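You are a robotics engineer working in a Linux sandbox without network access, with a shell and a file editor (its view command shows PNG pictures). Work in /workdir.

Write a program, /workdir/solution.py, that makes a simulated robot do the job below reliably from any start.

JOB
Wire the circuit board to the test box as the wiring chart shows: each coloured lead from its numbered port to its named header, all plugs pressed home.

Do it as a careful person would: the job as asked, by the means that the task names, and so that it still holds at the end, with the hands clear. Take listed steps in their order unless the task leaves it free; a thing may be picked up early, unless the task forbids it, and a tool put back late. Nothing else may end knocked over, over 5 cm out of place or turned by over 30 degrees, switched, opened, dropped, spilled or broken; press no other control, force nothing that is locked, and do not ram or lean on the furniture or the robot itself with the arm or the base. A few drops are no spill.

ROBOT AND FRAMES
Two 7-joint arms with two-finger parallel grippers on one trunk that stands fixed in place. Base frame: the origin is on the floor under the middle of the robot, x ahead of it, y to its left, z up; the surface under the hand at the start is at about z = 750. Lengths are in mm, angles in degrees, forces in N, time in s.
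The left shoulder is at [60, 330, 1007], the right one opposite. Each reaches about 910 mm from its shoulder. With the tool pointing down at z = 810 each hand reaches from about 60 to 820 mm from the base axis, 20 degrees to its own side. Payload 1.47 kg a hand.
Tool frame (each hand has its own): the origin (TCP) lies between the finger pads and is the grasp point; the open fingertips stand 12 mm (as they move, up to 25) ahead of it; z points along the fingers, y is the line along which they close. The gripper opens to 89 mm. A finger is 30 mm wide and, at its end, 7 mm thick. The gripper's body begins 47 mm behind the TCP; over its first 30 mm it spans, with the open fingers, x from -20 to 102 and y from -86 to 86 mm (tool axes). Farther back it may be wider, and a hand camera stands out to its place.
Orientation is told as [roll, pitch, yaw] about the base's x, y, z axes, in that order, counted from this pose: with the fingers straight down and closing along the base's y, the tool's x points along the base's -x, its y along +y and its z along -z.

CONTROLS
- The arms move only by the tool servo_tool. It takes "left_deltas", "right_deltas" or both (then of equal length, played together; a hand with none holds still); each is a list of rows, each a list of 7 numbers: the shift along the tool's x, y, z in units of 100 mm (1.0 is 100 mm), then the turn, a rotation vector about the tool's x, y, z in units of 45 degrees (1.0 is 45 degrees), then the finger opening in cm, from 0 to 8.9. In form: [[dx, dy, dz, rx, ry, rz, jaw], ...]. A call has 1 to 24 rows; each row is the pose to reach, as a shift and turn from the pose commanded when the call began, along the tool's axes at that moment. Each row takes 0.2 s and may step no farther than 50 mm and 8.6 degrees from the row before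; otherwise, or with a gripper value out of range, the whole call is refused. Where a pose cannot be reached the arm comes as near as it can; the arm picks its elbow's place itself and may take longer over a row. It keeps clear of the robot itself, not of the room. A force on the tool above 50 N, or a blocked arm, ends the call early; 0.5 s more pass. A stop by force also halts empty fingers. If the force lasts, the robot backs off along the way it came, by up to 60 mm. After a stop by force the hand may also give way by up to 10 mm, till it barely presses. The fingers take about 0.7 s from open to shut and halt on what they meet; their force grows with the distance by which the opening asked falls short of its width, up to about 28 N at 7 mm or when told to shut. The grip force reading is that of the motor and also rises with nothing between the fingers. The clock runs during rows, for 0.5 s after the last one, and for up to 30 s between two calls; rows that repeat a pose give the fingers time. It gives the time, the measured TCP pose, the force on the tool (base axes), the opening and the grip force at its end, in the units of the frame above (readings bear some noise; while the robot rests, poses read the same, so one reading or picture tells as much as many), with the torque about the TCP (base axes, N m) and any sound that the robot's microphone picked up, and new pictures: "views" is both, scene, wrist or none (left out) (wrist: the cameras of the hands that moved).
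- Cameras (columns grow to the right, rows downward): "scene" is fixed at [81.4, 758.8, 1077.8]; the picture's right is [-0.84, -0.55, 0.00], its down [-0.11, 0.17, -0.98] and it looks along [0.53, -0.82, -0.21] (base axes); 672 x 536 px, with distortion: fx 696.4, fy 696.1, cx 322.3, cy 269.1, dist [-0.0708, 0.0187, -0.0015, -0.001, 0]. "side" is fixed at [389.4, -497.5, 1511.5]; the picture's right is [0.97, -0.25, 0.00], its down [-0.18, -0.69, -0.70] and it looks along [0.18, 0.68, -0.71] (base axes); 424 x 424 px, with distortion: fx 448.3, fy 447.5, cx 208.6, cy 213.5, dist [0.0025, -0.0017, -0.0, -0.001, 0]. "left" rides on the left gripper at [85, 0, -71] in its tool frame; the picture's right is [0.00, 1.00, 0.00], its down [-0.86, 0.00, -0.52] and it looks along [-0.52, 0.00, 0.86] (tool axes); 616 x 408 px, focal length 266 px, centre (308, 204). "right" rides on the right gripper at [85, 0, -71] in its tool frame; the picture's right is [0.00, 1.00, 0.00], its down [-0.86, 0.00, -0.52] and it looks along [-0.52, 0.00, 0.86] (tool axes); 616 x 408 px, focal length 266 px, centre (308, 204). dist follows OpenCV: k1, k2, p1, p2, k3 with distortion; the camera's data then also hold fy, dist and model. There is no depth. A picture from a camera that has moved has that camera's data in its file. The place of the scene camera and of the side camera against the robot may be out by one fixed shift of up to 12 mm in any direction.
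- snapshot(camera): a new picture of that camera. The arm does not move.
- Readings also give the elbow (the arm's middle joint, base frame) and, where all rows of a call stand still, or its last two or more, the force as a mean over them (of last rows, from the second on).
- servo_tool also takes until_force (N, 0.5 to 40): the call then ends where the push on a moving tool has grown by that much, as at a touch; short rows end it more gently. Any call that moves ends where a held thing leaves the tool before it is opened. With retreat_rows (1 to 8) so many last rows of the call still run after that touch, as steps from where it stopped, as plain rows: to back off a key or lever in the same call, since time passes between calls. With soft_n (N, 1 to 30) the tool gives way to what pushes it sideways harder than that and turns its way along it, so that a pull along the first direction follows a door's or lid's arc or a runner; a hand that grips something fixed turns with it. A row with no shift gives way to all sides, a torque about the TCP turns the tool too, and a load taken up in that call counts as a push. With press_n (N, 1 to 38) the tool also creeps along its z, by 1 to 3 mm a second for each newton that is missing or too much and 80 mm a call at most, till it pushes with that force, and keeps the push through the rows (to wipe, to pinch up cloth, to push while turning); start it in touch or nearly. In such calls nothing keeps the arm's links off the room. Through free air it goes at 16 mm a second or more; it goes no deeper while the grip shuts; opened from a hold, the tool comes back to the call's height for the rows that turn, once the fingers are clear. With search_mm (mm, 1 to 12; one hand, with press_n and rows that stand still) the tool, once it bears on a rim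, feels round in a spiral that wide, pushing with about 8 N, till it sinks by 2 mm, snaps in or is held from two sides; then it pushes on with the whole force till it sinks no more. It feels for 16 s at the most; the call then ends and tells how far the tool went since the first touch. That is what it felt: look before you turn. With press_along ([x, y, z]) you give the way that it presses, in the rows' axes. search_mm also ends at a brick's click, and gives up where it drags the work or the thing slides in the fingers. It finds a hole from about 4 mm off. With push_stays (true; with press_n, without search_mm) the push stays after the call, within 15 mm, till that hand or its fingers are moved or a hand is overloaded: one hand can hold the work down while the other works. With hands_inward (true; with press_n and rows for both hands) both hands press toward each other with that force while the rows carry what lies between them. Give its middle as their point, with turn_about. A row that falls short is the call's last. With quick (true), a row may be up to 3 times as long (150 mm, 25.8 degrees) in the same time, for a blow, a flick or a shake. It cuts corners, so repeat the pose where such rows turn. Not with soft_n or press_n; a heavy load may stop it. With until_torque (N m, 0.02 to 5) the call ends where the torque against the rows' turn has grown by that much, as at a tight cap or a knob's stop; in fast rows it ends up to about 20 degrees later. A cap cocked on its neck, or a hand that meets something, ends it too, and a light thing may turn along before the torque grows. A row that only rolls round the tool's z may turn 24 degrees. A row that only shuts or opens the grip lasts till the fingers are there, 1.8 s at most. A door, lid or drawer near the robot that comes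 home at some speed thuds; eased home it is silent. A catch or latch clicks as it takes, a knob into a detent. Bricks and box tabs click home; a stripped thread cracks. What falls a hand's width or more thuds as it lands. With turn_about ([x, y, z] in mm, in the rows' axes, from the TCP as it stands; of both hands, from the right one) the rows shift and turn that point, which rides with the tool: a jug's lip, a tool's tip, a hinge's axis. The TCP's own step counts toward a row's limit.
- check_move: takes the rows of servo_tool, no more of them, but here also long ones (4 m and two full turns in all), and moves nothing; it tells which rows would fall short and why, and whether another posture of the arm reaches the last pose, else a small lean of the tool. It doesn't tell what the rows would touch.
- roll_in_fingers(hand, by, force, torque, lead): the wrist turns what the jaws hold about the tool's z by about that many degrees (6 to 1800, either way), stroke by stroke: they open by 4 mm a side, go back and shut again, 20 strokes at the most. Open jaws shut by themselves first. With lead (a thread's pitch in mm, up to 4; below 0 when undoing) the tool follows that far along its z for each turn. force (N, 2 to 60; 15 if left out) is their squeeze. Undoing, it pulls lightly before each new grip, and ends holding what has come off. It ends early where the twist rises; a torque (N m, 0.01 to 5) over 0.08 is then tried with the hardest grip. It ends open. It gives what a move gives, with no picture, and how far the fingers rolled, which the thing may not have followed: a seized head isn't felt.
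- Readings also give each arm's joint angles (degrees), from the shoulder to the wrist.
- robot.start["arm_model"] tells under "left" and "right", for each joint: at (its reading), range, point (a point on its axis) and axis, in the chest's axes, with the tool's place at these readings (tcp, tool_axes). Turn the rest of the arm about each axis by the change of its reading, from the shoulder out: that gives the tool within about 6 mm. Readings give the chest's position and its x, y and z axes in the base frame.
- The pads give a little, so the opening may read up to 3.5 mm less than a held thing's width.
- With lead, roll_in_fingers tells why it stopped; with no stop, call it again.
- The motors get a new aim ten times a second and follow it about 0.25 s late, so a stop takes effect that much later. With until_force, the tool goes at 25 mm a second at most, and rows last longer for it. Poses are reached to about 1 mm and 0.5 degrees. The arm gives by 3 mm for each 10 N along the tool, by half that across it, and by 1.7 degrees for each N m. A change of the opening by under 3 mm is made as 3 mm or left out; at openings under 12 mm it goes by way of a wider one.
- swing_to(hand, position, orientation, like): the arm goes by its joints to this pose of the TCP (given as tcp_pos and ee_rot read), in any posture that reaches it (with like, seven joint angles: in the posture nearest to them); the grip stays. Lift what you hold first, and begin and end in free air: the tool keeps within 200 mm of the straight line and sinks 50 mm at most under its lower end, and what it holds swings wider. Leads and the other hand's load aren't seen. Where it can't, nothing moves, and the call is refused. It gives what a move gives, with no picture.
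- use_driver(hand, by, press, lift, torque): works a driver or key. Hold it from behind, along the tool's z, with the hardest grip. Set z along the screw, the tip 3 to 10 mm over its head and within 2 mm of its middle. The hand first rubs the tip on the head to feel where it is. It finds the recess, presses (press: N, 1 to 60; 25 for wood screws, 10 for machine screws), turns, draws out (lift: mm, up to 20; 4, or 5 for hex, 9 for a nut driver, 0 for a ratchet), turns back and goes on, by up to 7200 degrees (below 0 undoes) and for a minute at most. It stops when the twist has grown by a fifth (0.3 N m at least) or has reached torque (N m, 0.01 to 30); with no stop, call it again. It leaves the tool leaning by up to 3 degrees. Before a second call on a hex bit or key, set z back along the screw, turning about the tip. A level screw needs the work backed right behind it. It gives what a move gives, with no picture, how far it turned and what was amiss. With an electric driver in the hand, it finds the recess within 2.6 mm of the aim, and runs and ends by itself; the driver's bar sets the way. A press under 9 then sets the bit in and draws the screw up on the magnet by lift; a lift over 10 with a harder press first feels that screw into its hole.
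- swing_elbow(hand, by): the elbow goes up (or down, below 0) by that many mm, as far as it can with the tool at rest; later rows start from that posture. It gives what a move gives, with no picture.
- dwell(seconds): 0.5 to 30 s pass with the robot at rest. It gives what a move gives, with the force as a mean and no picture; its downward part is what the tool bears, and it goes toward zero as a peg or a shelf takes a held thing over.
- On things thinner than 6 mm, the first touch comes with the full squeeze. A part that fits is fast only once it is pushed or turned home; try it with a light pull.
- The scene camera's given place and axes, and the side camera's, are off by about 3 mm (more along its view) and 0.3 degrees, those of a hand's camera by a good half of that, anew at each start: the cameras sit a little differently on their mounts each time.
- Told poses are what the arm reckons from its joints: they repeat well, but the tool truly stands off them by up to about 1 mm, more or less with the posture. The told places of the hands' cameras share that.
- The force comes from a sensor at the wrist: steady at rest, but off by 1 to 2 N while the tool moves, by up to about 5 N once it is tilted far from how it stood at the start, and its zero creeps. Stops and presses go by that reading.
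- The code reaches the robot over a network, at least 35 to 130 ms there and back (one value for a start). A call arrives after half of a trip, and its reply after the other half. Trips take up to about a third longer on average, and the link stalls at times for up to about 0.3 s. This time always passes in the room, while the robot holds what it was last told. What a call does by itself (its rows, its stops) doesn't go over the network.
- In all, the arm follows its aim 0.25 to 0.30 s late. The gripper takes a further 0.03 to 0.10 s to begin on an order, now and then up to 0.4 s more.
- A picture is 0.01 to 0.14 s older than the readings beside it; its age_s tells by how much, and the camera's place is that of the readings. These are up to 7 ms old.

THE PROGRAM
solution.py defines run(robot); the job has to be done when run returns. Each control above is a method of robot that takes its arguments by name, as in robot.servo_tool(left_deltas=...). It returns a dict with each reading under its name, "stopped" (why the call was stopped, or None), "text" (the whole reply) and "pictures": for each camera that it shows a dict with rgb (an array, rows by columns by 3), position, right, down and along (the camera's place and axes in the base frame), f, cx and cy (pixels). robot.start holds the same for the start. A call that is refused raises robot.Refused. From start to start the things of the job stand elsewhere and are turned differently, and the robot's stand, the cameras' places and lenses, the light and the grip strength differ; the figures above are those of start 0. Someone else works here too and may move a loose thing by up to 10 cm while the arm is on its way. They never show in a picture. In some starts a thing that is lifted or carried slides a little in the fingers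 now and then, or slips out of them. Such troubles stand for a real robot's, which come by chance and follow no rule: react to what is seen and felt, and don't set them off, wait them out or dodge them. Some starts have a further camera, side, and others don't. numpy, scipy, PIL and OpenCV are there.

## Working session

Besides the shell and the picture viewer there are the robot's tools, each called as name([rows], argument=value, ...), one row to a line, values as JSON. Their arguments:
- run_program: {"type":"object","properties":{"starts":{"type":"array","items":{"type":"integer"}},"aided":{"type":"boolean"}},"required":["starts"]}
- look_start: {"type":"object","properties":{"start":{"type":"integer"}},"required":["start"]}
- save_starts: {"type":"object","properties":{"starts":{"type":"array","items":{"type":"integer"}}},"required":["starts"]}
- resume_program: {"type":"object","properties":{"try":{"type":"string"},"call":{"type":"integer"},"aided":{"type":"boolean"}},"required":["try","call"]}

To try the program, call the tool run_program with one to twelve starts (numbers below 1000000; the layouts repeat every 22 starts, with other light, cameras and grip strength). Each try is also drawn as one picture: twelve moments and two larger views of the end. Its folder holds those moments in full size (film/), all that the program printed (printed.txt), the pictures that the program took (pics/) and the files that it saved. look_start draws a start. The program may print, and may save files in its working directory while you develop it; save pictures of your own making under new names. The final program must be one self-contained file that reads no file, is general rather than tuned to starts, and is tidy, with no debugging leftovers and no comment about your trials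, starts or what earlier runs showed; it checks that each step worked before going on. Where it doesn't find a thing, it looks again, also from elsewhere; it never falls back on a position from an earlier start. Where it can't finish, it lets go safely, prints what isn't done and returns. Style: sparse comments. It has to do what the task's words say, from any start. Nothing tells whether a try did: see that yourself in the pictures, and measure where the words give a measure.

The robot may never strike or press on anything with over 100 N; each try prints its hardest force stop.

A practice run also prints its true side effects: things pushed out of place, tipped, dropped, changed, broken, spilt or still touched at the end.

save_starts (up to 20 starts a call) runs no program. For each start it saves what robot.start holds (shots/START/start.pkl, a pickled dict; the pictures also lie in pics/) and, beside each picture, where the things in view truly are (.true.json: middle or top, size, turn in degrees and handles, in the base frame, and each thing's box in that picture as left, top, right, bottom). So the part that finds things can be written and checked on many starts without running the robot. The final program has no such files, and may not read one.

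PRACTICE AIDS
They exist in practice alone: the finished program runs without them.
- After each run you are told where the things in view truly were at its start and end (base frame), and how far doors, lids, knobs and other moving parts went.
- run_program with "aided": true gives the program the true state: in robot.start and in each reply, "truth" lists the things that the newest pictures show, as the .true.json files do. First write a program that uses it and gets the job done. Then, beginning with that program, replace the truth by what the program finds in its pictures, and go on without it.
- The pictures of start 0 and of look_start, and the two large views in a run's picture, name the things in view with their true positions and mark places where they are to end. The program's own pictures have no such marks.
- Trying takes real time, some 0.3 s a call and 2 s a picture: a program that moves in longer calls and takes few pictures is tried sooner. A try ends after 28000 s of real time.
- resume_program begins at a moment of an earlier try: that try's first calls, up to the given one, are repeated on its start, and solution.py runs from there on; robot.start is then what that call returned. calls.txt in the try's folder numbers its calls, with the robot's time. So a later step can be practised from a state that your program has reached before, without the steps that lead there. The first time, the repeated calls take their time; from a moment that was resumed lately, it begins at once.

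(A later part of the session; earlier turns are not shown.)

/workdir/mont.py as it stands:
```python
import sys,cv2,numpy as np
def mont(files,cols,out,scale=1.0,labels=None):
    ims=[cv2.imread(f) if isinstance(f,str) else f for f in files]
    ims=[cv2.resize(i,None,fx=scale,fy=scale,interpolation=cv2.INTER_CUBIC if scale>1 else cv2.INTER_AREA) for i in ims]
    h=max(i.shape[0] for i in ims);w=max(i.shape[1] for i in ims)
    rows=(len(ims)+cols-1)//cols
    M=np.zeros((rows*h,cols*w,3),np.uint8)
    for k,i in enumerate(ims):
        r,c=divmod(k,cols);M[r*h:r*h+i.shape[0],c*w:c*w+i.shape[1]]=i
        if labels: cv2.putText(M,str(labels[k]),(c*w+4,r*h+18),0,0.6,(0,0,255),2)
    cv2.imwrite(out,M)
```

run_program(starts=[0,6,9,11])

```text
start 0: the program ran to its end; ended at 69 s after 35 calls; force stops 0; side effects: none; picture: runs/004_start0/film.png
truly, at the start (base frame, mm): red lead middle [492.0, 146.0, 775.0]; red plug middle [470.0, -2.0, 765.0], turned -130.0 degrees; red plug middle [517.0, 99.0, 784.0], turned 23.0 degrees; blue lead middle [509.0, 228.0, 762.0]; blue plug middle [455.0, 244.0, 761.0], turned -33.0 degrees; blue plug middle [473.0, 104.0, 765.0], turned 134.0 degrees; white lead middle [559.0, 101.0, 793.0]; white plug middle [629.0, 57.0, 784.0], turned 33.0 degrees; white plug middle [509.0, 47.0, 784.0], turned 14.0 degrees; yellow lead middle [533.0, -2.0, 793.0]; yellow plug middle [647.0, -123.0, 761.0], turned -96.0 degrees; yellow plug middle [502.0, 167.0, 784.0], turned -130.0 degrees; green lead middle [549.0, -79.0, 773.0]; green plug middle [437.0, 63.0, 759.0], turned 28.0 degrees; green plug middle [616.0, -45.0, 764.0], turned -35.0 degrees; orange lead middle [674.0, -142.0, 763.0]
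truly, at the end (base frame, mm): red lead middle [492.0, 146.0, 775.0]; red plug middle [470.0, -2.0, 765.0], turned -130.0 degrees; red plug middle [517.0, 99.0, 784.0], turned 23.0 degrees; blue lead middle [509.0, 228.0, 762.0]; blue plug middle [455.0, 244.0, 761.0], turned -33.0 degrees; blue plug middle [473.0, 104.0, 765.0], turned 134.0 degrees; white lead middle [559.0, 101.0, 793.0]; white plug middle [629.0, 57.0, 784.0], turned 33.0 degrees; white plug middle [509.0, 47.0, 784.0], turned 14.0 degrees; yellow lead middle [533.0, -2.0, 793.0]; yellow plug middle [647.0, -123.0, 761.0], turned -96.0 degrees; yellow plug middle [502.0, 167.0, 784.0], turned -130.0 degrees; green lead middle [549.0, -79.0, 773.0]; green plug middle [437.0, 63.0, 759.0], turned 28.0 degrees; green plug middle [616.0, -45.0, 764.0], turned -35.0 degrees; orange lead middle [674.0, -142.0, 763.0]
e ["left joints allow a turn about the tool's z of: [250.0, -90.0]"] 1.7
a [504.   0. 870.] t=44.4 left p=[503.7, -0.3, 870.7] r=[0.0, 31.0, 179.9] F=[0.1, -0.4, -0.2] w=88.8 g=0.1 q=[25.1, 13.0, 15.1, 125.3, -54.9, 27.6, 85.5] stop=None ["left joints allow a turn about the tool's z of: [260.0, -90.0]"] 1.7
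b [604.   0. 870.] t=46.0 left p=[604.6, 0.1, 870.1] r=[0.1, 31.0, 180.0] F=[0.0, 0.2, -0.2] w=88.8 g=0.0 q=[21.3, 25.8, 13.5, 108.2, -50.6, 28.5, 73.7] stop=None ["left joints allow a turn about the tool's z of: [260.0, -170.0]"] 2.1
b [604. 100. 870.] t=47.4 left p=[603.2, 100.2, 870.5] r=[0.1, 31.1, 180.0] F=[-0.1, 0.1, -0.5] w=88.8 g=0.0 q=[12.4, 17.5, 10.8, 121.3, -50.4, 18.6, 66.9] stop=None ["left joints allow a turn about the tool's z of: [250.0, -190.0]"] 1.9
c [674. 100. 870.] t=48.6 left p=[675.1, 100.7, 870.1] r=[0.0, 31.0, 180.0] F=[0.1, 0.1, -0.2] w=88.8 g=0.1 q=[10.0, 28.0, 12.0, 106.5, -44.7, 22.1, 57.5] stop=None ["left joints allow a turn about the tool's z of: [240.0, -190.0]"] 1.5
d [674.   0. 870.] t=50.1 left p=[673.5, -1.1, 870.7] r=[-0.2, 31.2, -179.8] F=[0.0, -0.2, 0.3] w=88.8 g=0.0 q=[21.3, 35.6, 11.5, 93.3, -45.1, 31.3, 64.5] stop=None ["left joints allow a turn about the tool's z of: [250.0, -170.0]"] 1.9
d [546.  50. 901.] t=51.7 left p=[545.4, 50.6, 900.9] r=[0.3, 56.0, -180.0] F=[-0.1, -0.3, -0.3] w=88.8 g=0.2 q=[41.0, 9.0, -5.7, 130.1, -106.8, 29.2, 131.5] stop=None ["left joints allow a turn about the tool's z of: [300.0, -40.0]"] 2.4
d [524.  50. 923.] t=53.9 left p=[525.2, 50.8, 923.1] r=[0.2, 6.2, 180.0] F=[0.1, 0.1, -0.4] w=88.8 g=0.0 q=[28.2, 12.4, 4.1, 110.5, -5.1, 51.9, 35.1] stop=None ["left joints allow a turn about the tool's z of: [220.0, -140.0]"] 2.1
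t=57.1 left p=[449.7, 128.8, 949.9] r=[-0.4, 0.1, -179.7] F=[0.3, 0.0, -0.3] w=60.0 g=0.1 q=[24.8, -4.7, 2.5, 125.1, -0.2, 59.7, 27.7] stop=None
t=58.7 left p=[449.7, 128.8, 949.9] r=[-0.4, 0.1, -179.7] F=[0.3, -0.1, -0.3] w=39.9 g=0.0 q=[24.8, -4.7, 2.5, 125.1, -0.2, 59.7, 27.7] stop=None
t=60.3 left p=[449.7, 128.8, 949.9] r=[-0.4, 0.1, -179.7] F=[0.3, -0.2, -0.3] w=24.0 g=0.0 q=[24.8, -4.7, 2.5, 125.1, -0.2, 59.7, 27.7] stop=None
t=62.0 left p=[449.8, 128.8, 949.9] r=[-0.4, 0.1, -179.7] F=[0.3, -0.1, -0.3] w=15.9 g=0.0 q=[24.8, -4.7, 2.5, 125.1, -0.2, 59.7, 27.7] stop=None
t=63.6 left p=[449.7, 128.8, 949.9] r=[-0.4, 0.1, -179.7] F=[0.4, 0.0, -0.2] w=0.0 g=22.2 q=[24.8, -4.7, 2.5, 125.1, -0.2, 59.7, 27.7] stop=None
[ 450.          255.30629328 1016.06804156]

start 6: the program ran to its end; ended at 68 s after 35 calls; force stops 0; side effects: none; picture: runs/004_start6/film.png
truly, at the start (base frame, mm): red lead middle [529.0, 140.0, 788.0]; red plug middle [444.0, 188.0, 756.0], turned 35.0 degrees; red plug middle [558.0, 23.0, 784.0], turned 143.0 degrees; blue lead middle [591.0, 180.0, 775.0]; blue plug middle [572.0, 98.0, 784.0], turned 118.0 degrees; blue plug middle [549.0, 190.0, 766.0], turned -99.0 degrees; white lead middle [526.0, 251.0, 766.0]; white plug middle [489.0, 304.0, 756.0], turned -135.0 degrees; white plug middle [500.0, 183.0, 766.0], turned -14.0 degrees; yellow lead middle [599.0, -91.0, 771.0]; yellow plug middle [655.0, 3.0, 766.0], turned -102.0 degrees; yellow plug middle [645.0, -143.0, 757.0], turned 93.0 degrees; green lead middle [625.0, -146.0, 758.0]; green plug middle [427.0, -99.0, 757.0], turned 106.0 degrees; green plug middle [754.0, -163.0, 756.0], turned 24.0 degrees; orange lead middle [636.0,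 -80.0, 774.0]
truly, at the end (base frame, mm): red lead middle [529.0, 140.0, 788.0]; red plug middle [444.0, 188.0, 756.0], turned 35.0 degrees; red plug middle [558.0, 23.0, 784.0], turned 143.0 degrees; blue lead middle [591.0, 180.0, 775.0]; blue plug middle [572.0, 98.0, 784.0], turned 118.0 degrees; blue plug middle [549.0, 190.0, 766.0], turned -99.0 degrees; white lead middle [526.0, 251.0, 766.0]; white plug middle [489.0, 304.0, 756.0], turned -135.0 degrees; white plug middle [500.0, 183.0, 766.0], turned -14.0 degrees; yellow lead middle [599.0, -91.0, 771.0]; yellow plug middle [655.0, 3.0, 766.0], turned -102.0 degrees; yellow plug middle [645.0, -143.0, 757.0], turned 93.0 degrees; green lead middle [625.0, -146.0, 758.0]; green plug middle [427.0, -99.0, 757.0], turned 106.0 degrees; green plug middle [754.0, -163.0, 756.0], turned 24.0 degrees; orange lead middle [636.0, -80.0, 774.0]
.9] stop=None ["left joints allow a turn about the tool's z of: [250.0, -90.0]"] 1.7
a [504.   0. 870.] t=42.9 left p=[503.6, 0.2, 869.9] r=[-0.2, 31.3, 179.9] F=[0.2, 1.0, 0.7] w=88.8 g=0.1 q=[30.7, 12.8, 9.3, 125.6, -53.9, 26.8, 85.2] stop=None ["left joints allow a turn about the tool's z of: [260.0, -90.0]"] 1.9
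b [604.   0. 870.] t=44.3 left p=[604.0, 0.2, 869.8] r=[-0.1, 31.2, 180.0] F=[0.4, 0.8, 0.2] w=88.8 g=0.0 q=[25.8, 25.4, 8.5, 108.6, -48.1, 27.3, 72.5] stop=None ["left joints allow a turn about the tool's z of: [260.0, -170.0]"] 1.9
b [604. 100. 870.] t=45.7 left p=[604.4, 100.4, 870.6] r=[0.2, 30.8, -179.9] F=[0.2, 1.2, 0.9] w=88.8 g=0.0 q=[16.6, 17.3, 6.3, 121.4, -47.1, 17.7, 64.5] stop=None ["left joints allow a turn about the tool's z of: [250.0, -190.0]"] 1.9
c [674. 100. 870.] t=46.9 left p=[674.2, 99.7, 870.1] r=[-0.2, 31.1, -179.9] F=[-0.1, 0.7, 0.8] w=88.8 g=0.0 q=[14.1, 27.5, 7.6, 106.9, -41.8, 21.0, 56.3] stop=None ["left joints allow a turn about the tool's z of: [240.0, -190.0]"] 1.6
d [674.   0. 870.] t=48.5 left p=[672.9, -0.7, 870.8] r=[0.1, 31.2, 179.7] F=[0.1, 1.1, 0.4] w=88.8 g=0.0 q=[24.0, 35.0, 7.9, 94.1, -41.6, 29.4, 61.9] stop=None ["left joints allow a turn about the tool's z of: [250.0, -170.0]"] 1.8
d [546.  50. 901.] t=50.1 left p=[545.2, 50.3, 900.9] r=[0.1, 56.0, -179.8] F=[0.2, 1.0, 0.1] w=88.8 g=0.0 q=[47.6, 9.1, -12.4, 130.0, -106.0, 28.6, 131.5] stop=None ["left joints allow a turn about the tool's z of: [300.0, -40.0]"] 2.1
d [524.  50. 923.] t=52.3 left p=[524.5, 49.7, 923.0] r=[-0.2, 6.1, 179.9] F=[-0.9, 0.9, -0.3] w=88.8 g=0.1 q=[33.9, 12.5, -1.8, 110.2, -3.8, 52.3, 34.3] stop=None ["left joints allow a turn about the tool's z of: [210.0, -140.0]"] 2.1
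t=55.2 left p=[450.2, 130.7, 950.1] r=[0.2, 0.1, -179.8] F=[0.0, 0.6, 0.2] w=60.0 g=0.0 q=[30.5, -4.9, -3.4, 125.4, -0.1, 59.4, 27.3] stop=None
t=56.9 left p=[450.2, 130.7, 950.0] r=[0.2, 0.1, -179.8] F=[-0.4, 0.3, 0.3] w=40.0 g=0.1 q=[30.5, -4.9, -3.4, 125.4, -0.1, 59.4, 27.3] stop=None
t=58.5 left p=[450.2, 130.7, 950.0] r=[0.2, 0.1, -179.8] F=[-0.1, 0.5, 0.1] w=24.0 g=0.0 q=[30.5, -4.9, -3.4, 125.4, -0.1, 59.4, 27.3] stop=None
t=60.1 left p=[450.2, 130.7, 950.0] r=[0.2, 0.1, -179.8] F=[-0.2, 0.5, -0.1] w=16.0 g=0.1 q=[30.5, -4.9, -3.4, 125.4, -0.1, 59.4, 27.3] stop=None
t=61.7 left p=[450.2, 130.7, 950.0] r=[0.2, 0.1, -179.8] F=[0.0, 0.5, -0.1] w=0.0 g=22.5 q=[30.5, -4.9, -3.4, 125.4, -0.1, 59.4, 27.3] stop=None
[ 450.          255.30629328 1016.06804156]

start 9: the program ran to its end; ended at 68 s after 35 calls; force stops 0; side effects: none; picture: runs/004_start9/film.png
truly, at the start (base frame, mm): red lead middle [488.0, -54.0, 770.0]; red plug middle [509.0, -88.0, 764.0], turned 84.0 degrees; red plug middle [471.0, -70.0, 764.0], turned 10.0 degrees; blue lead middle [626.0, 120.0, 789.0]; blue plug middle [636.0, 31.0, 784.0], turned 133.0 degrees; blue plug middle [626.0, 140.0, 768.0], turned 44.0 degrees; white lead middle [600.0, 160.0, 780.0]; white plug middle [744.0, 224.0, 757.0], turned -53.0 degrees; white plug middle [498.0, 72.0, 784.0], turned 90.0 degrees; yellow lead middle [565.0, -16.0, 776.0]; yellow plug middle [608.0, -106.0, 766.0], turned -19.0 degrees; yellow plug middle [510.0, 135.0, 764.0], turned 116.0 degrees; green lead middle [612.0, -200.0, 760.0]; green plug middle [442.0, -170.0, 756.0], turned 48.0 degrees; green plug middle [748.0, -149.0, 765.0], turned -150.0 degrees; orange lead middle [748.0, -19.0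, 783.0]
truly, at the end (base frame, mm): red lead middle [488.0, -54.0, 770.0]; red plug middle [509.0, -88.0, 764.0], turned 84.0 degrees; red plug middle [471.0, -70.0, 764.0], turned 10.0 degrees; blue lead middle [626.0, 120.0, 789.0]; blue plug middle [636.0, 31.0, 784.0], turned 133.0 degrees; blue plug middle [626.0, 140.0, 768.0], turned 44.0 degrees; white lead middle [600.0, 160.0, 780.0]; white plug middle [744.0, 224.0, 757.0], turned -53.0 degrees; white plug middle [498.0, 72.0, 784.0], turned 90.0 degrees; yellow lead middle [565.0, -16.0, 776.0]; yellow plug middle [608.0, -106.0, 766.0], turned -19.0 degrees; yellow plug middle [510.0, 135.0, 764.0], turned 116.0 degrees; green lead middle [612.0, -200.0, 760.0]; green plug middle [442.0, -170.0, 756.0], turned 48.0 degrees; green plug middle [748.0, -149.0, 765.0], turned -150.0 degrees; orange lead middle [748.0, -19.0, 783.0]
eft joints allow a turn about the tool's z of: [250.0, -90.0]"] 1.4
a [504.   0. 870.] t=43.1 left p=[504.7, -0.4, 870.3] r=[0.1, 31.1, -179.8] F=[-0.3, 0.2, -0.2] w=88.7 g=0.1 q=[18.6, 13.8, 22.0, 124.9, -57.2, 28.9, 87.2] stop=None ["left joints allow a turn about the tool's z of: [270.0, -90.0]"] 1.8
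b [604.   0. 870.] t=44.5 left p=[603.9, 0.6, 870.1] r=[-0.1, 30.9, 179.9] F=[-0.2, 0.1, 0.2] w=88.7 g=0.0 q=[16.0, 26.6, 19.7, 107.8, -54.1, 30.5, 75.5] stop=None ["left joints allow a turn about the tool's z of: [260.0, -170.0]"] 2.2
b [604. 100. 870.] t=45.9 left p=[604.2, 100.4, 870.2] r=[-0.2, 31.3, 180.0] F=[-0.2, 0.3, -0.3] w=88.7 g=0.0 q=[6.9, 18.1, 16.7, 120.7, -54.3, 20.1, 69.7] stop=None ["left joints allow a turn about the tool's z of: [250.0, -190.0]"] 1.7
c [674. 100. 870.] t=47.1 left p=[673.7, 100.0, 870.9] r=[-0.2, 31.2, 180.0] F=[-0.4, 0.5, -0.2] w=88.7 g=0.1 q=[5.6, 28.4, 17.2, 106.2, -49.5, 23.7, 60.8] stop=None ["left joints allow a turn about the tool's z of: [240.0, -190.0]"] 1.6
d [674.   0. 870.] t=48.7 left p=[673.1, -0.7, 870.2] r=[0.0, 31.2, 179.9] F=[-0.3, 0.3, 0.2] w=88.7 g=0.0 q=[16.8, 36.2, 17.1, 93.2, -49.3, 32.6, 66.2] stop=None ["left joints allow a turn about the tool's z of: [250.0, -170.0]"] 1.8
d [546.  50. 901.] t=50.4 left p=[546.5, 50.9, 902.4] r=[0.4, 56.1, -179.9] F=[-0.6, 0.2, -0.2] w=88.7 g=0.2 q=[29.6, 8.8, 6.1, 130.2, -107.2, 30.7, 130.7] stop=None ["left joints allow a turn about the tool's z of: [300.0, -40.0]"] 2.1
d [524.  50. 923.] t=52.6 left p=[524.8, 49.6, 922.3] r=[0.2, 6.0, -179.8] F=[-0.6, 0.3, 0.1] w=88.7 g=0.0 q=[18.2, 13.0, 15.0, 110.2, -8.1, 52.4, 37.6] stop=None ["left joints allow a turn about the tool's z of: [220.0, -140.0]"] 2.6
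t=55.8 left p=[449.8, 129.5, 950.2] r=[-0.4, -0.1, -179.9] F=[-0.4, 0.5, 0.1] w=59.9 g=0.1 q=[13.9, -4.8, 13.2, 125.0, 0.9, 60.0, 26.7] stop=None
t=57.4 left p=[449.8, 129.6, 950.2] r=[-0.4, -0.1, -179.9] F=[-0.4, 0.3, 0.0] w=40.0 g=0.1 q=[13.9, -4.8, 13.2, 125.0, 0.9, 60.0, 26.7] stop=None
t=59.1 left p=[449.8, 129.6, 950.2] r=[-0.4, -0.1, -179.9] F=[-0.4, 0.3, -0.1] w=23.9 g=0.0 q=[13.9, -4.8, 13.2, 125.0, 0.9, 60.0, 26.7] stop=None
t=60.7 left p=[449.8, 129.6, 950.2] r=[-0.4, -0.1, -179.9] F=[-0.2, 0.2, 0.1] w=16.0 g=0.1 q=[13.9, -4.8, 13.2, 125.0, 0.9, 60.0, 26.7] stop=None
t=62.3 left p=[449.8, 129.6, 950.2] r=[-0.4, -0.1, -179.9] F=[-0.4, 0.0, -0.1] w=0.0 g=22.6 q=[13.9, -4.8, 13.2, 125.0, 0.9, 60.0, 26.7] stop=None
[ 450.          255.30629328 1016.06804156]

start 11: the program ran to its end; ended at 71 s after 35 calls; force stops 0; side effects: none; picture: runs/004_start11/film.png
truly, at the start (base frame, mm): red lead middle [504.0, 144.0, 775.0]; red plug middle [536.0, 234.0, 764.0], turned -114.0 degrees; red plug middle [453.0, 39.0, 760.0], turned 40.0 degrees; blue lead middle [517.0, 281.0, 766.0]; blue plug middle [444.0, 231.0, 756.0], turned 31.0 degrees; blue plug middle [571.0, 250.0, 765.0], turned -96.0 degrees; white lead middle [566.0, 216.0, 769.0]; white plug middle [660.0, 253.0, 771.0], turned -64.0 degrees; white plug middle [463.0, 128.0, 764.0], turned -103.0 degrees; yellow lead middle [626.0, -46.0, 778.0]; yellow plug middle [624.0, 4.0, 765.0], turned -48.0 degrees; yellow plug middle [632.0, 38.0, 784.0], turned 8.0 degrees; green lead middle [657.0, 80.0, 797.0]; green plug middle [635.0, 127.0, 784.0], turned 84.0 degrees; green plug middle [540.0, 7.0, 765.0], turned 113.0 degrees; orange lead middle [615.0, -59.0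, 764.0]
truly, at the end (base frame, mm): red lead middle [504.0, 144.0, 775.0]; red plug middle [536.0, 234.0, 764.0], turned -114.0 degrees; red plug middle [453.0, 39.0, 760.0], turned 40.0 degrees; blue lead middle [517.0, 281.0, 766.0]; blue plug middle [444.0, 231.0, 756.0], turned 31.0 degrees; blue plug middle [571.0, 250.0, 765.0], turned -96.0 degrees; white lead middle [566.0, 216.0, 769.0]; white plug middle [660.0, 253.0, 771.0], turned -64.0 degrees; white plug middle [463.0, 128.0, 764.0], turned -103.0 degrees; yellow lead middle [626.0, -46.0, 778.0]; yellow plug middle [624.0, 4.0, 765.0], turned -48.0 degrees; yellow plug middle [632.0, 38.0, 784.0], turned 8.0 degrees; green lead middle [657.0, 80.0, 797.0]; green plug middle [635.0, 127.0, 784.0], turned 84.0 degrees; green plug middle [540.0, 7.0, 765.0], turned 113.0 degrees; orange lead middle [615.0, -59.0, 764.0]
stop=None ["left joints allow a turn about the tool's z of: [250.0, -90.0]"] 1.7
a [504.   0. 870.] t=46.5 left p=[504.2, -0.0, 870.6] r=[0.3, 31.3, -179.8] F=[-0.7, 0.0, 0.8] w=88.8 g=0.0 q=[10.4, 14.6, 30.5, 124.9, -60.3, 30.3, 89.0] stop=None ["left joints allow a turn about the tool's z of: [270.0, -90.0]"] 2.0
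b [604.   0. 870.] t=47.9 left p=[605.2, 0.6, 869.8] r=[0.1, 31.1, -179.9] F=[-0.5, -0.2, 0.9] w=88.8 g=0.0 q=[7.6, 28.6, 29.6, 107.0, -60.3, 33.8, 78.8] stop=None ["left joints allow a turn about the tool's z of: [260.0, -100.0]"] 1.5
b [604. 100. 870.] t=49.5 left p=[602.8, 100.0, 870.6] r=[0.2, 31.1, -179.8] F=[-0.6, -0.3, 1.1] w=88.8 g=0.1 q=[-3.1, 19.3, 27.4, 120.3, -58.8, 22.6, 72.4] stop=None ["left joints allow a turn about the tool's z of: [250.0, -110.0]"] 1.9
c [674. 100. 870.] t=50.7 left p=[675.0, 100.1, 870.3] r=[-0.2, 30.8, 179.9] F=[-0.4, 0.3, 0.8] w=88.8 g=0.2 q=[-2.3, 30.5, 26.7, 104.9, -55.4, 27.4, 63.6] stop=None ["left joints allow a turn about the tool's z of: [240.0, -190.0]"] 1.6
d [674.   0. 870.] t=52.1 left p=[672.9, -0.6, 869.8] r=[0.0, 31.4, 179.8] F=[-0.9, -0.2, 1.0] w=88.8 g=0.0 q=[8.9, 38.2, 27.5, 92.7, -57.8, 36.2, 70.3] stop=None ["left joints allow a turn about the tool's z of: [250.0, -170.0]"] 1.5
d [546.  50. 901.] t=53.8 left p=[546.5, 50.3, 902.3] r=[0.2, 56.2, -179.7] F=[-0.7, -0.3, 1.2] w=88.8 g=0.0 q=[18.8, 9.3, 17.7, 130.3, -106.9, 32.9, 129.8] stop=None ["left joints allow a turn about the tool's z of: [300.0, -40.0]"] 1.4
d [524.  50. 923.] t=56.0 left p=[523.7, 49.4, 922.0] r=[-0.2, 5.9, 179.7] F=[-0.6, 0.2, 0.5] w=88.8 g=0.1 q=[7.7, 14.0, 26.6, 110.0, -12.0, 53.1, 39.9] stop=None ["left joints allow a turn about the tool's z of: [240.0, -140.0]"] 1.6
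t=59.0 left p=[450.0, 130.1, 950.5] r=[0.0, 0.2, -179.8] F=[-0.3, -0.1, 0.2] w=60.0 g=0.1 q=[1.8, -5.5, 24.7, 125.4, 2.6, 59.4, 25.3] stop=None
t=60.6 left p=[450.0, 130.1, 950.5] r=[0.0, 0.2, -179.8] F=[-0.3, 0.0, 0.2] w=40.0 g=0.0 q=[1.8, -5.5, 24.7, 125.4, 2.6, 59.4, 25.3] stop=None
t=62.4 left p=[450.0, 130.1, 950.5] r=[0.0, 0.2, -179.8] F=[-0.3, -0.1, 0.2] w=24.0 g=0.1 q=[1.8, -5.5, 24.7, 125.4, 2.6, 59.4, 25.3] stop=None
t=64.1 left p=[450.0, 130.1, 950.5] r=[0.0, 0.2, -179.8] F=[-0.3, -0.1, 0.2] w=16.0 g=0.0 q=[1.8, -5.5, 24.7, 125.4, 2.6, 59.4, 25.3] stop=None
t=65.7 left p=[450.0, 130.1, 950.5] r=[0.0, 0.2, -179.8] F=[-0.3, 0.0, 0.2] w=0.0 g=20.1 q=[1.8, -5.5, 24.7, 125.4, 2.6, 59.4, 25.3] stop=None
[ 450.          255.30629328 1016.06804156]
```

```bash
cd /workdir; ls runs; cut -c1-330 runs/004_start0/printed.txt
```

```text
003_start0
004_start0
004_start11
004_start6
004_start9
/workdir/runs/004_start0 2 posix.uname_result(sysname='Linux', nodename='vm', release='7.3.0-fc-v793', version='#1 SMP PREEMPT_DYNAMIC Tue Jan  1 00:00:00 UTC 1980', machine='x86_64')
top [564.  50. 990.] t=14.8 right p=[564.0, 51.0, 991.0] r=[-0.2, 31.1, 179.9] F=[0.5, -0.2, -0.8] w=88.8 g=0.0 q=[25.3, 16.2, 19.0, 102.1, -37.8, 44.7, 65.9] stop=None ["right joints allow a turn about the tool's z of: [110.0, -250.0]"] 3.7
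a [564. -50. 890.] t=16.4 right p=[563.4, -50.7, 890.9] r=[-0.2, 31.2, 179.8] F=[0.8, -0.1, -0.5] w=88.8 g=0.1 q=[19.2, 13.2, 11.8, 122.9, -48.5, 23.8, 71.8] stop=None ["right joints allow a turn about the tool's z of: [110.0, -250.0]"] 2.1
a [564. 150. 890.] t=18.9 right p=[564.5, 149.1, 890.0] r=[-0.1, 31.1, -179.8] F=[0.3, 0.1, -0.8] w=88.8 g=0.2 q=[37.2, 36.7, 15.1, 86.9, -47.3, 44.9, 78.5] stop=None ["right joints allow a turn about the tool's z of: [150.0, -260.0]"] 3.0
a [504. 100. 870.] t=20.9 right p=[503.2, 101.3, 870.4] r=[0.1, 30.9, 179.9] F=[0.6, 0.2, -0.6] w=88.8 g=0.2 q=[36.8, 24.9, 14.0, 107.8, -51.2, 37.8, 87.4] stop=None ["right joints allow a turn about the tool's z of: [90.0, -270.0]"] 2.7
a [504.   0. 870.] t=22.3 right p=[504.1, 0.2, 870.2] r=[0.2, 31.1, -179.7] F=[0.3, 0.1, -0.6] w=88.8 g=0.1 q=[29.4, 12.9, 10.6, 125.4, -53.8, 26.9, 84.7] stop=None ["right joints allow a turn about the tool's z of: [90.0, -260.0]"] 2.1
b [604.   0. 870.] t=23.9 right p=[604.5, -0.5, 871.3] r=[0.1, 31.3, 179.7] F=[0.6, 0.1, -0.5] w=88.8 g=0.0 q=[25.0, 25.3, 9.4, 108.4, -48.5, 27.8, 72.9] stop=None ["right joints allow a turn about the tool's z of: [170.0, -260.0]"] 2.2
b [604. 100. 870.] t=25.4 right p=[602.9, 100.6, 870.5] r=[-0.2, 31.1, 180.0] F=[0.2, 0.2, -0.3] w=88.8 g=0.0 q=[33.7, 36.2, 11.0, 91.0, -46.3, 37.7, 74.9] stop=None ["right joints allow a turn about the tool's z of: [160.0, -260.0]"] 2.1
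c [674. 100. 870.] t=26.6 right p=[674.0, 99.1, 869.2] r=[-0.2, 31.1, 179.9] F=[0.3, 0.0, -0.5] w=88.8 g=0.0 q=[31.1, 47.1, 11.4, 73.8, -42.2, 41.2, 65.1] stop=None ["right joints allow a turn about the tool's z of: [150.0, -250.0]"] 2.4
d [674.   0. 870.] t=28.2 right p=[674.4, 0.8, 871.5] r=[0.2, 30.9, -179.8] F=[0.3, -0.1, -0.4] w=88.8 g=0.1 q=[20.8, 35.6, 12.0, 93.1, -44.3, 31.4, 63.1] stop=None ["right joints allow a turn about the tool's z of: [170.0, -250.0]"] 2.0
d [546.  50. 901.] t=29.9 right p=[545.5, 49.8, 901.5] r=[-0.1, 56.1, 179.8] F=[0.3, -0.1, -1.2] w=88.8 g=0.1 q=[49.0, 19.1, -3.1, 116.9, -91.9, 36.0, 123.4] stop=None ["right joints allow a turn about the tool's z of: [50.0, -300.0]"] 2.1
d [524.  50. 923.] t=32.3 right p=[524.5, 50.3, 922.5] r=[0.0, 6.1, -179.6] F=[0.1, 0.1, 0.0] w=88.8 g=0.0 q=[27.7, 24.4, 15.4, 94.1, -12.1, 58.2, 47.2] stop=None ["right joints allow a turn about the tool's z of: [140.0, -240.0]"] 3.8
top [564.  50. 990.] t=38.4 left p=[563.4, 49.9, 991.1] r=[0.0, 31.1, 179.7] F=[0.1, -0.1, -0.3] w=88.8 g=0.1 q=[17.4, 3.8, 15.8, 118.4, -31.1, 35.0, 54.7] stop=None ["left joints allow a turn about the tool's z of: [230.0, -120.0]"] 3.7
a [564. -50. 890.] t=40.0 left p=[564.6, -50.2, 889.9] r=[0.0, 31.1, -179.6] F=[-0.1, -0.2, 0.0] w=88.8 g=0.1 q=[28.1, 23.8, 14.3, 107.1, -48.8, 34.6, 77.9] stop=None ["left joints allow a turn about the tool's z of: [260.0, -170.0]"] 1.9
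a [564. 150. 890.] t=41.8 left p=[564.4, 150.3, 890.4] r=[0.0, 31.3, 180.0] F=[0.2, 0.0, -0.3] w=88.8 g=0.2 q=[10.9, 5.9, 7.6, 133.9, -45.6, 14.3, 60.2] stop=None ["left joints allow a turn about the tool's z of: [240.0, -120.0]"] 2.0
a [504. 100. 870.] t=43.0 left p=[503.6, 100.2, 870.0] r=[0.0, 31.2, 179.9] F=[0.2, 0.1, -0.2] w=88.8 g=0.1 q=[17.4, 3.4, 9.8, 138.8, -57.0, 17.0, 79.2] stop=None ["left joints allow a turn about the tool's z of: [250.0, -90.0]"] 1.7
a [504.   0. 870.] t=44.4 left p=[503.7, -0.3, 870.7] r=[0.0, 31.0, 179.9] F=[0.1, -0.4, -0.2] w=88.8 g=0.1 q=[25.1, 13.0, 15.1, 125.3, -54.9, 27.6, 85.5] stop=None ["left joints allow a turn about the tool's z of: [260.0, -90.0]"] 1.7
b [604.   0. 870.] t=46.0 left p=[604.6, 0.1, 870.1] r=[0.1, 31.0, 180.0] F=[0.0, 0.2, -0.2] w=88.8 g=0.0 q=[21.3, 25.8, 13.5, 108.2, -50.6, 28.5, 73.7] stop=None ["left joints allow a turn about the tool's z of: [260.0, -170.0]"] 2.1
b [604. 100. 870.] t=47.4 left p=[603.2, 100.2, 870.5] r=[0.1, 31.1, 180.0] F=[-0.1, 0.1, -0.5] w=88.8 g=0.0 q=[12.4, 17.5, 10.8, 121.3, -50.4, 18.6, 66.9] stop=None ["left joints allow a turn about the tool's z of: [250.0, -190.0]"] 1.9
c [674. 100. 870.] t=48.6 left p=[675.1, 100.7, 870.1] r=[0.0, 31.0, 180.0] F=[0.1, 0.1, -0.2] w=88.8 g=0.1 q=[10.0, 28.0, 12.0, 106.5, -44.7, 22.1, 57.5] stop=None ["left joints allow a turn about the tool's z of: [240.0, -190.0]"] 1.5
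d [674.   0. 870.] t=50.1 left p=[673.5, -1.1, 870.7] r=[-0.2, 31.2, -179.8] F=[0.0, -0.2, 0.3] w=88.8 g=0.0 q=[21.3, 35.6, 11.5, 93.3, -45.1, 31.3, 64.5] stop=None ["left joints allow a turn about the tool's z of: [250.0, -170.0]"] 1.9
d [546.  50. 901.] t=51.7 left p=[545.4, 50.6, 900.9] r=[0.3, 56.0, -180.0] F=[-0.1, -0.3, -0.3] w=88.8 g=0.2 q=[41.0, 9.0, -5.7, 130.1, -106.8, 29.2, 131.5] stop=None ["left joints allow a turn about the tool's z of: [300.0, -40.0]"] 2.4
d [524.  50. 923.] t=53.9 left p=[525.2, 50.8, 923.1] r=[0.2, 6.2, 180.0] F=[0.1, 0.1, -0.4] w=88.8 g=0.0 q=[28.2, 12.4, 4.1, 110.5, -5.1, 51.9, 35.1] stop=None ["left joints allow a turn about the tool's z of: [220.0, -140.0]"] 2.1
t=57.1 left p=[449.7, 128.8, 949.9] r=[-0.4, 0.1, -179.7] F=[0.3, 0.0, -0.3] w=60.0 g=0.1 q=[24.8, -4.7, 2.5, 125.1, -0.2, 59.7, 27.7] stop=None
t=58.7 left p=[449.7, 128.8, 949.9] r=[-0.4, 0.1, -179.7] F=[0.3, -0.1, -0.3] w=39.9 g=0.0 q=[24.8, -4.7, 2.5, 125.1, -0.2, 59.7, 27.7] stop=None
t=60.3 left p=[449.7, 128.8, 949.9] r=[-0.4, 0.1, -179.7] F=[0.3, -0.2, -0.3] w=24.0 g=0.0 q=[24.8, -4.7, 2.5, 125.1, -0.2, 59.7, 27.7] stop=None
t=62.0 left p=[449.8, 128.8, 949.9] r=[-0.4, 0.1, -179.7] F=[0.3, -0.1, -0.3] w=15.9 g=0.0 q=[24.8, -4.7, 2.5, 125.1, -0.2, 59.7, 27.7] stop=None
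t=63.6 left p=[449.7, 128.8, 949.9] r=[-0.4, 0.1, -179.7] F=[0.4, 0.0, -0.2] w=0.0 g=22.2 q=[24.8, -4.7, 2.5, 125.1, -0.2, 59.7, 27.7] stop=None
[ 450.          255.30629328 1016.06804156]
```

```bash
cd /workdir; ls runs/004_start6/pics | grep png | tr '\n' ' '; python3 -c "
from mont import *
import glob
f=sorted(glob.glob('runs/004_start6/pics/*right.png'))[1:]
mont([f[i] for i in (0,3,5,7,9,10)],2,'v/a.png',1.55)
f=sorted(glob.glob('runs/004_start6/pics/*left.png'))[-6:]
g=sorted(glob.glob('runs/004_start6/pics/*scene.png'))[-6:]
mont([f[1],f[3],f[4],g[1],g[4],g[5]],3,'v/b.png',1.0)
"
```

```text
000_left.png 000_right.png 000_scene.png 000_side.png 007_right.png 008_right.png 009_right.png 011_right.png 012_right.png 013_right.png 014_right.png 016_right.png 017_right.png 018_right.png 019_right.png 022_left.png 024_left.png 025_left.png 026_left.png 027_left.png 029_left.png 030_left.png 031_left.png 032_left.png 034_left.png 035_left.png 038_left.png 038_scene.png 039_left.png 039_scene.png 040_left.png 040_scene.png 041_left.png 041_scene.png 042_left.png 042_scene.png 043_left.png 043_scene.png 
```

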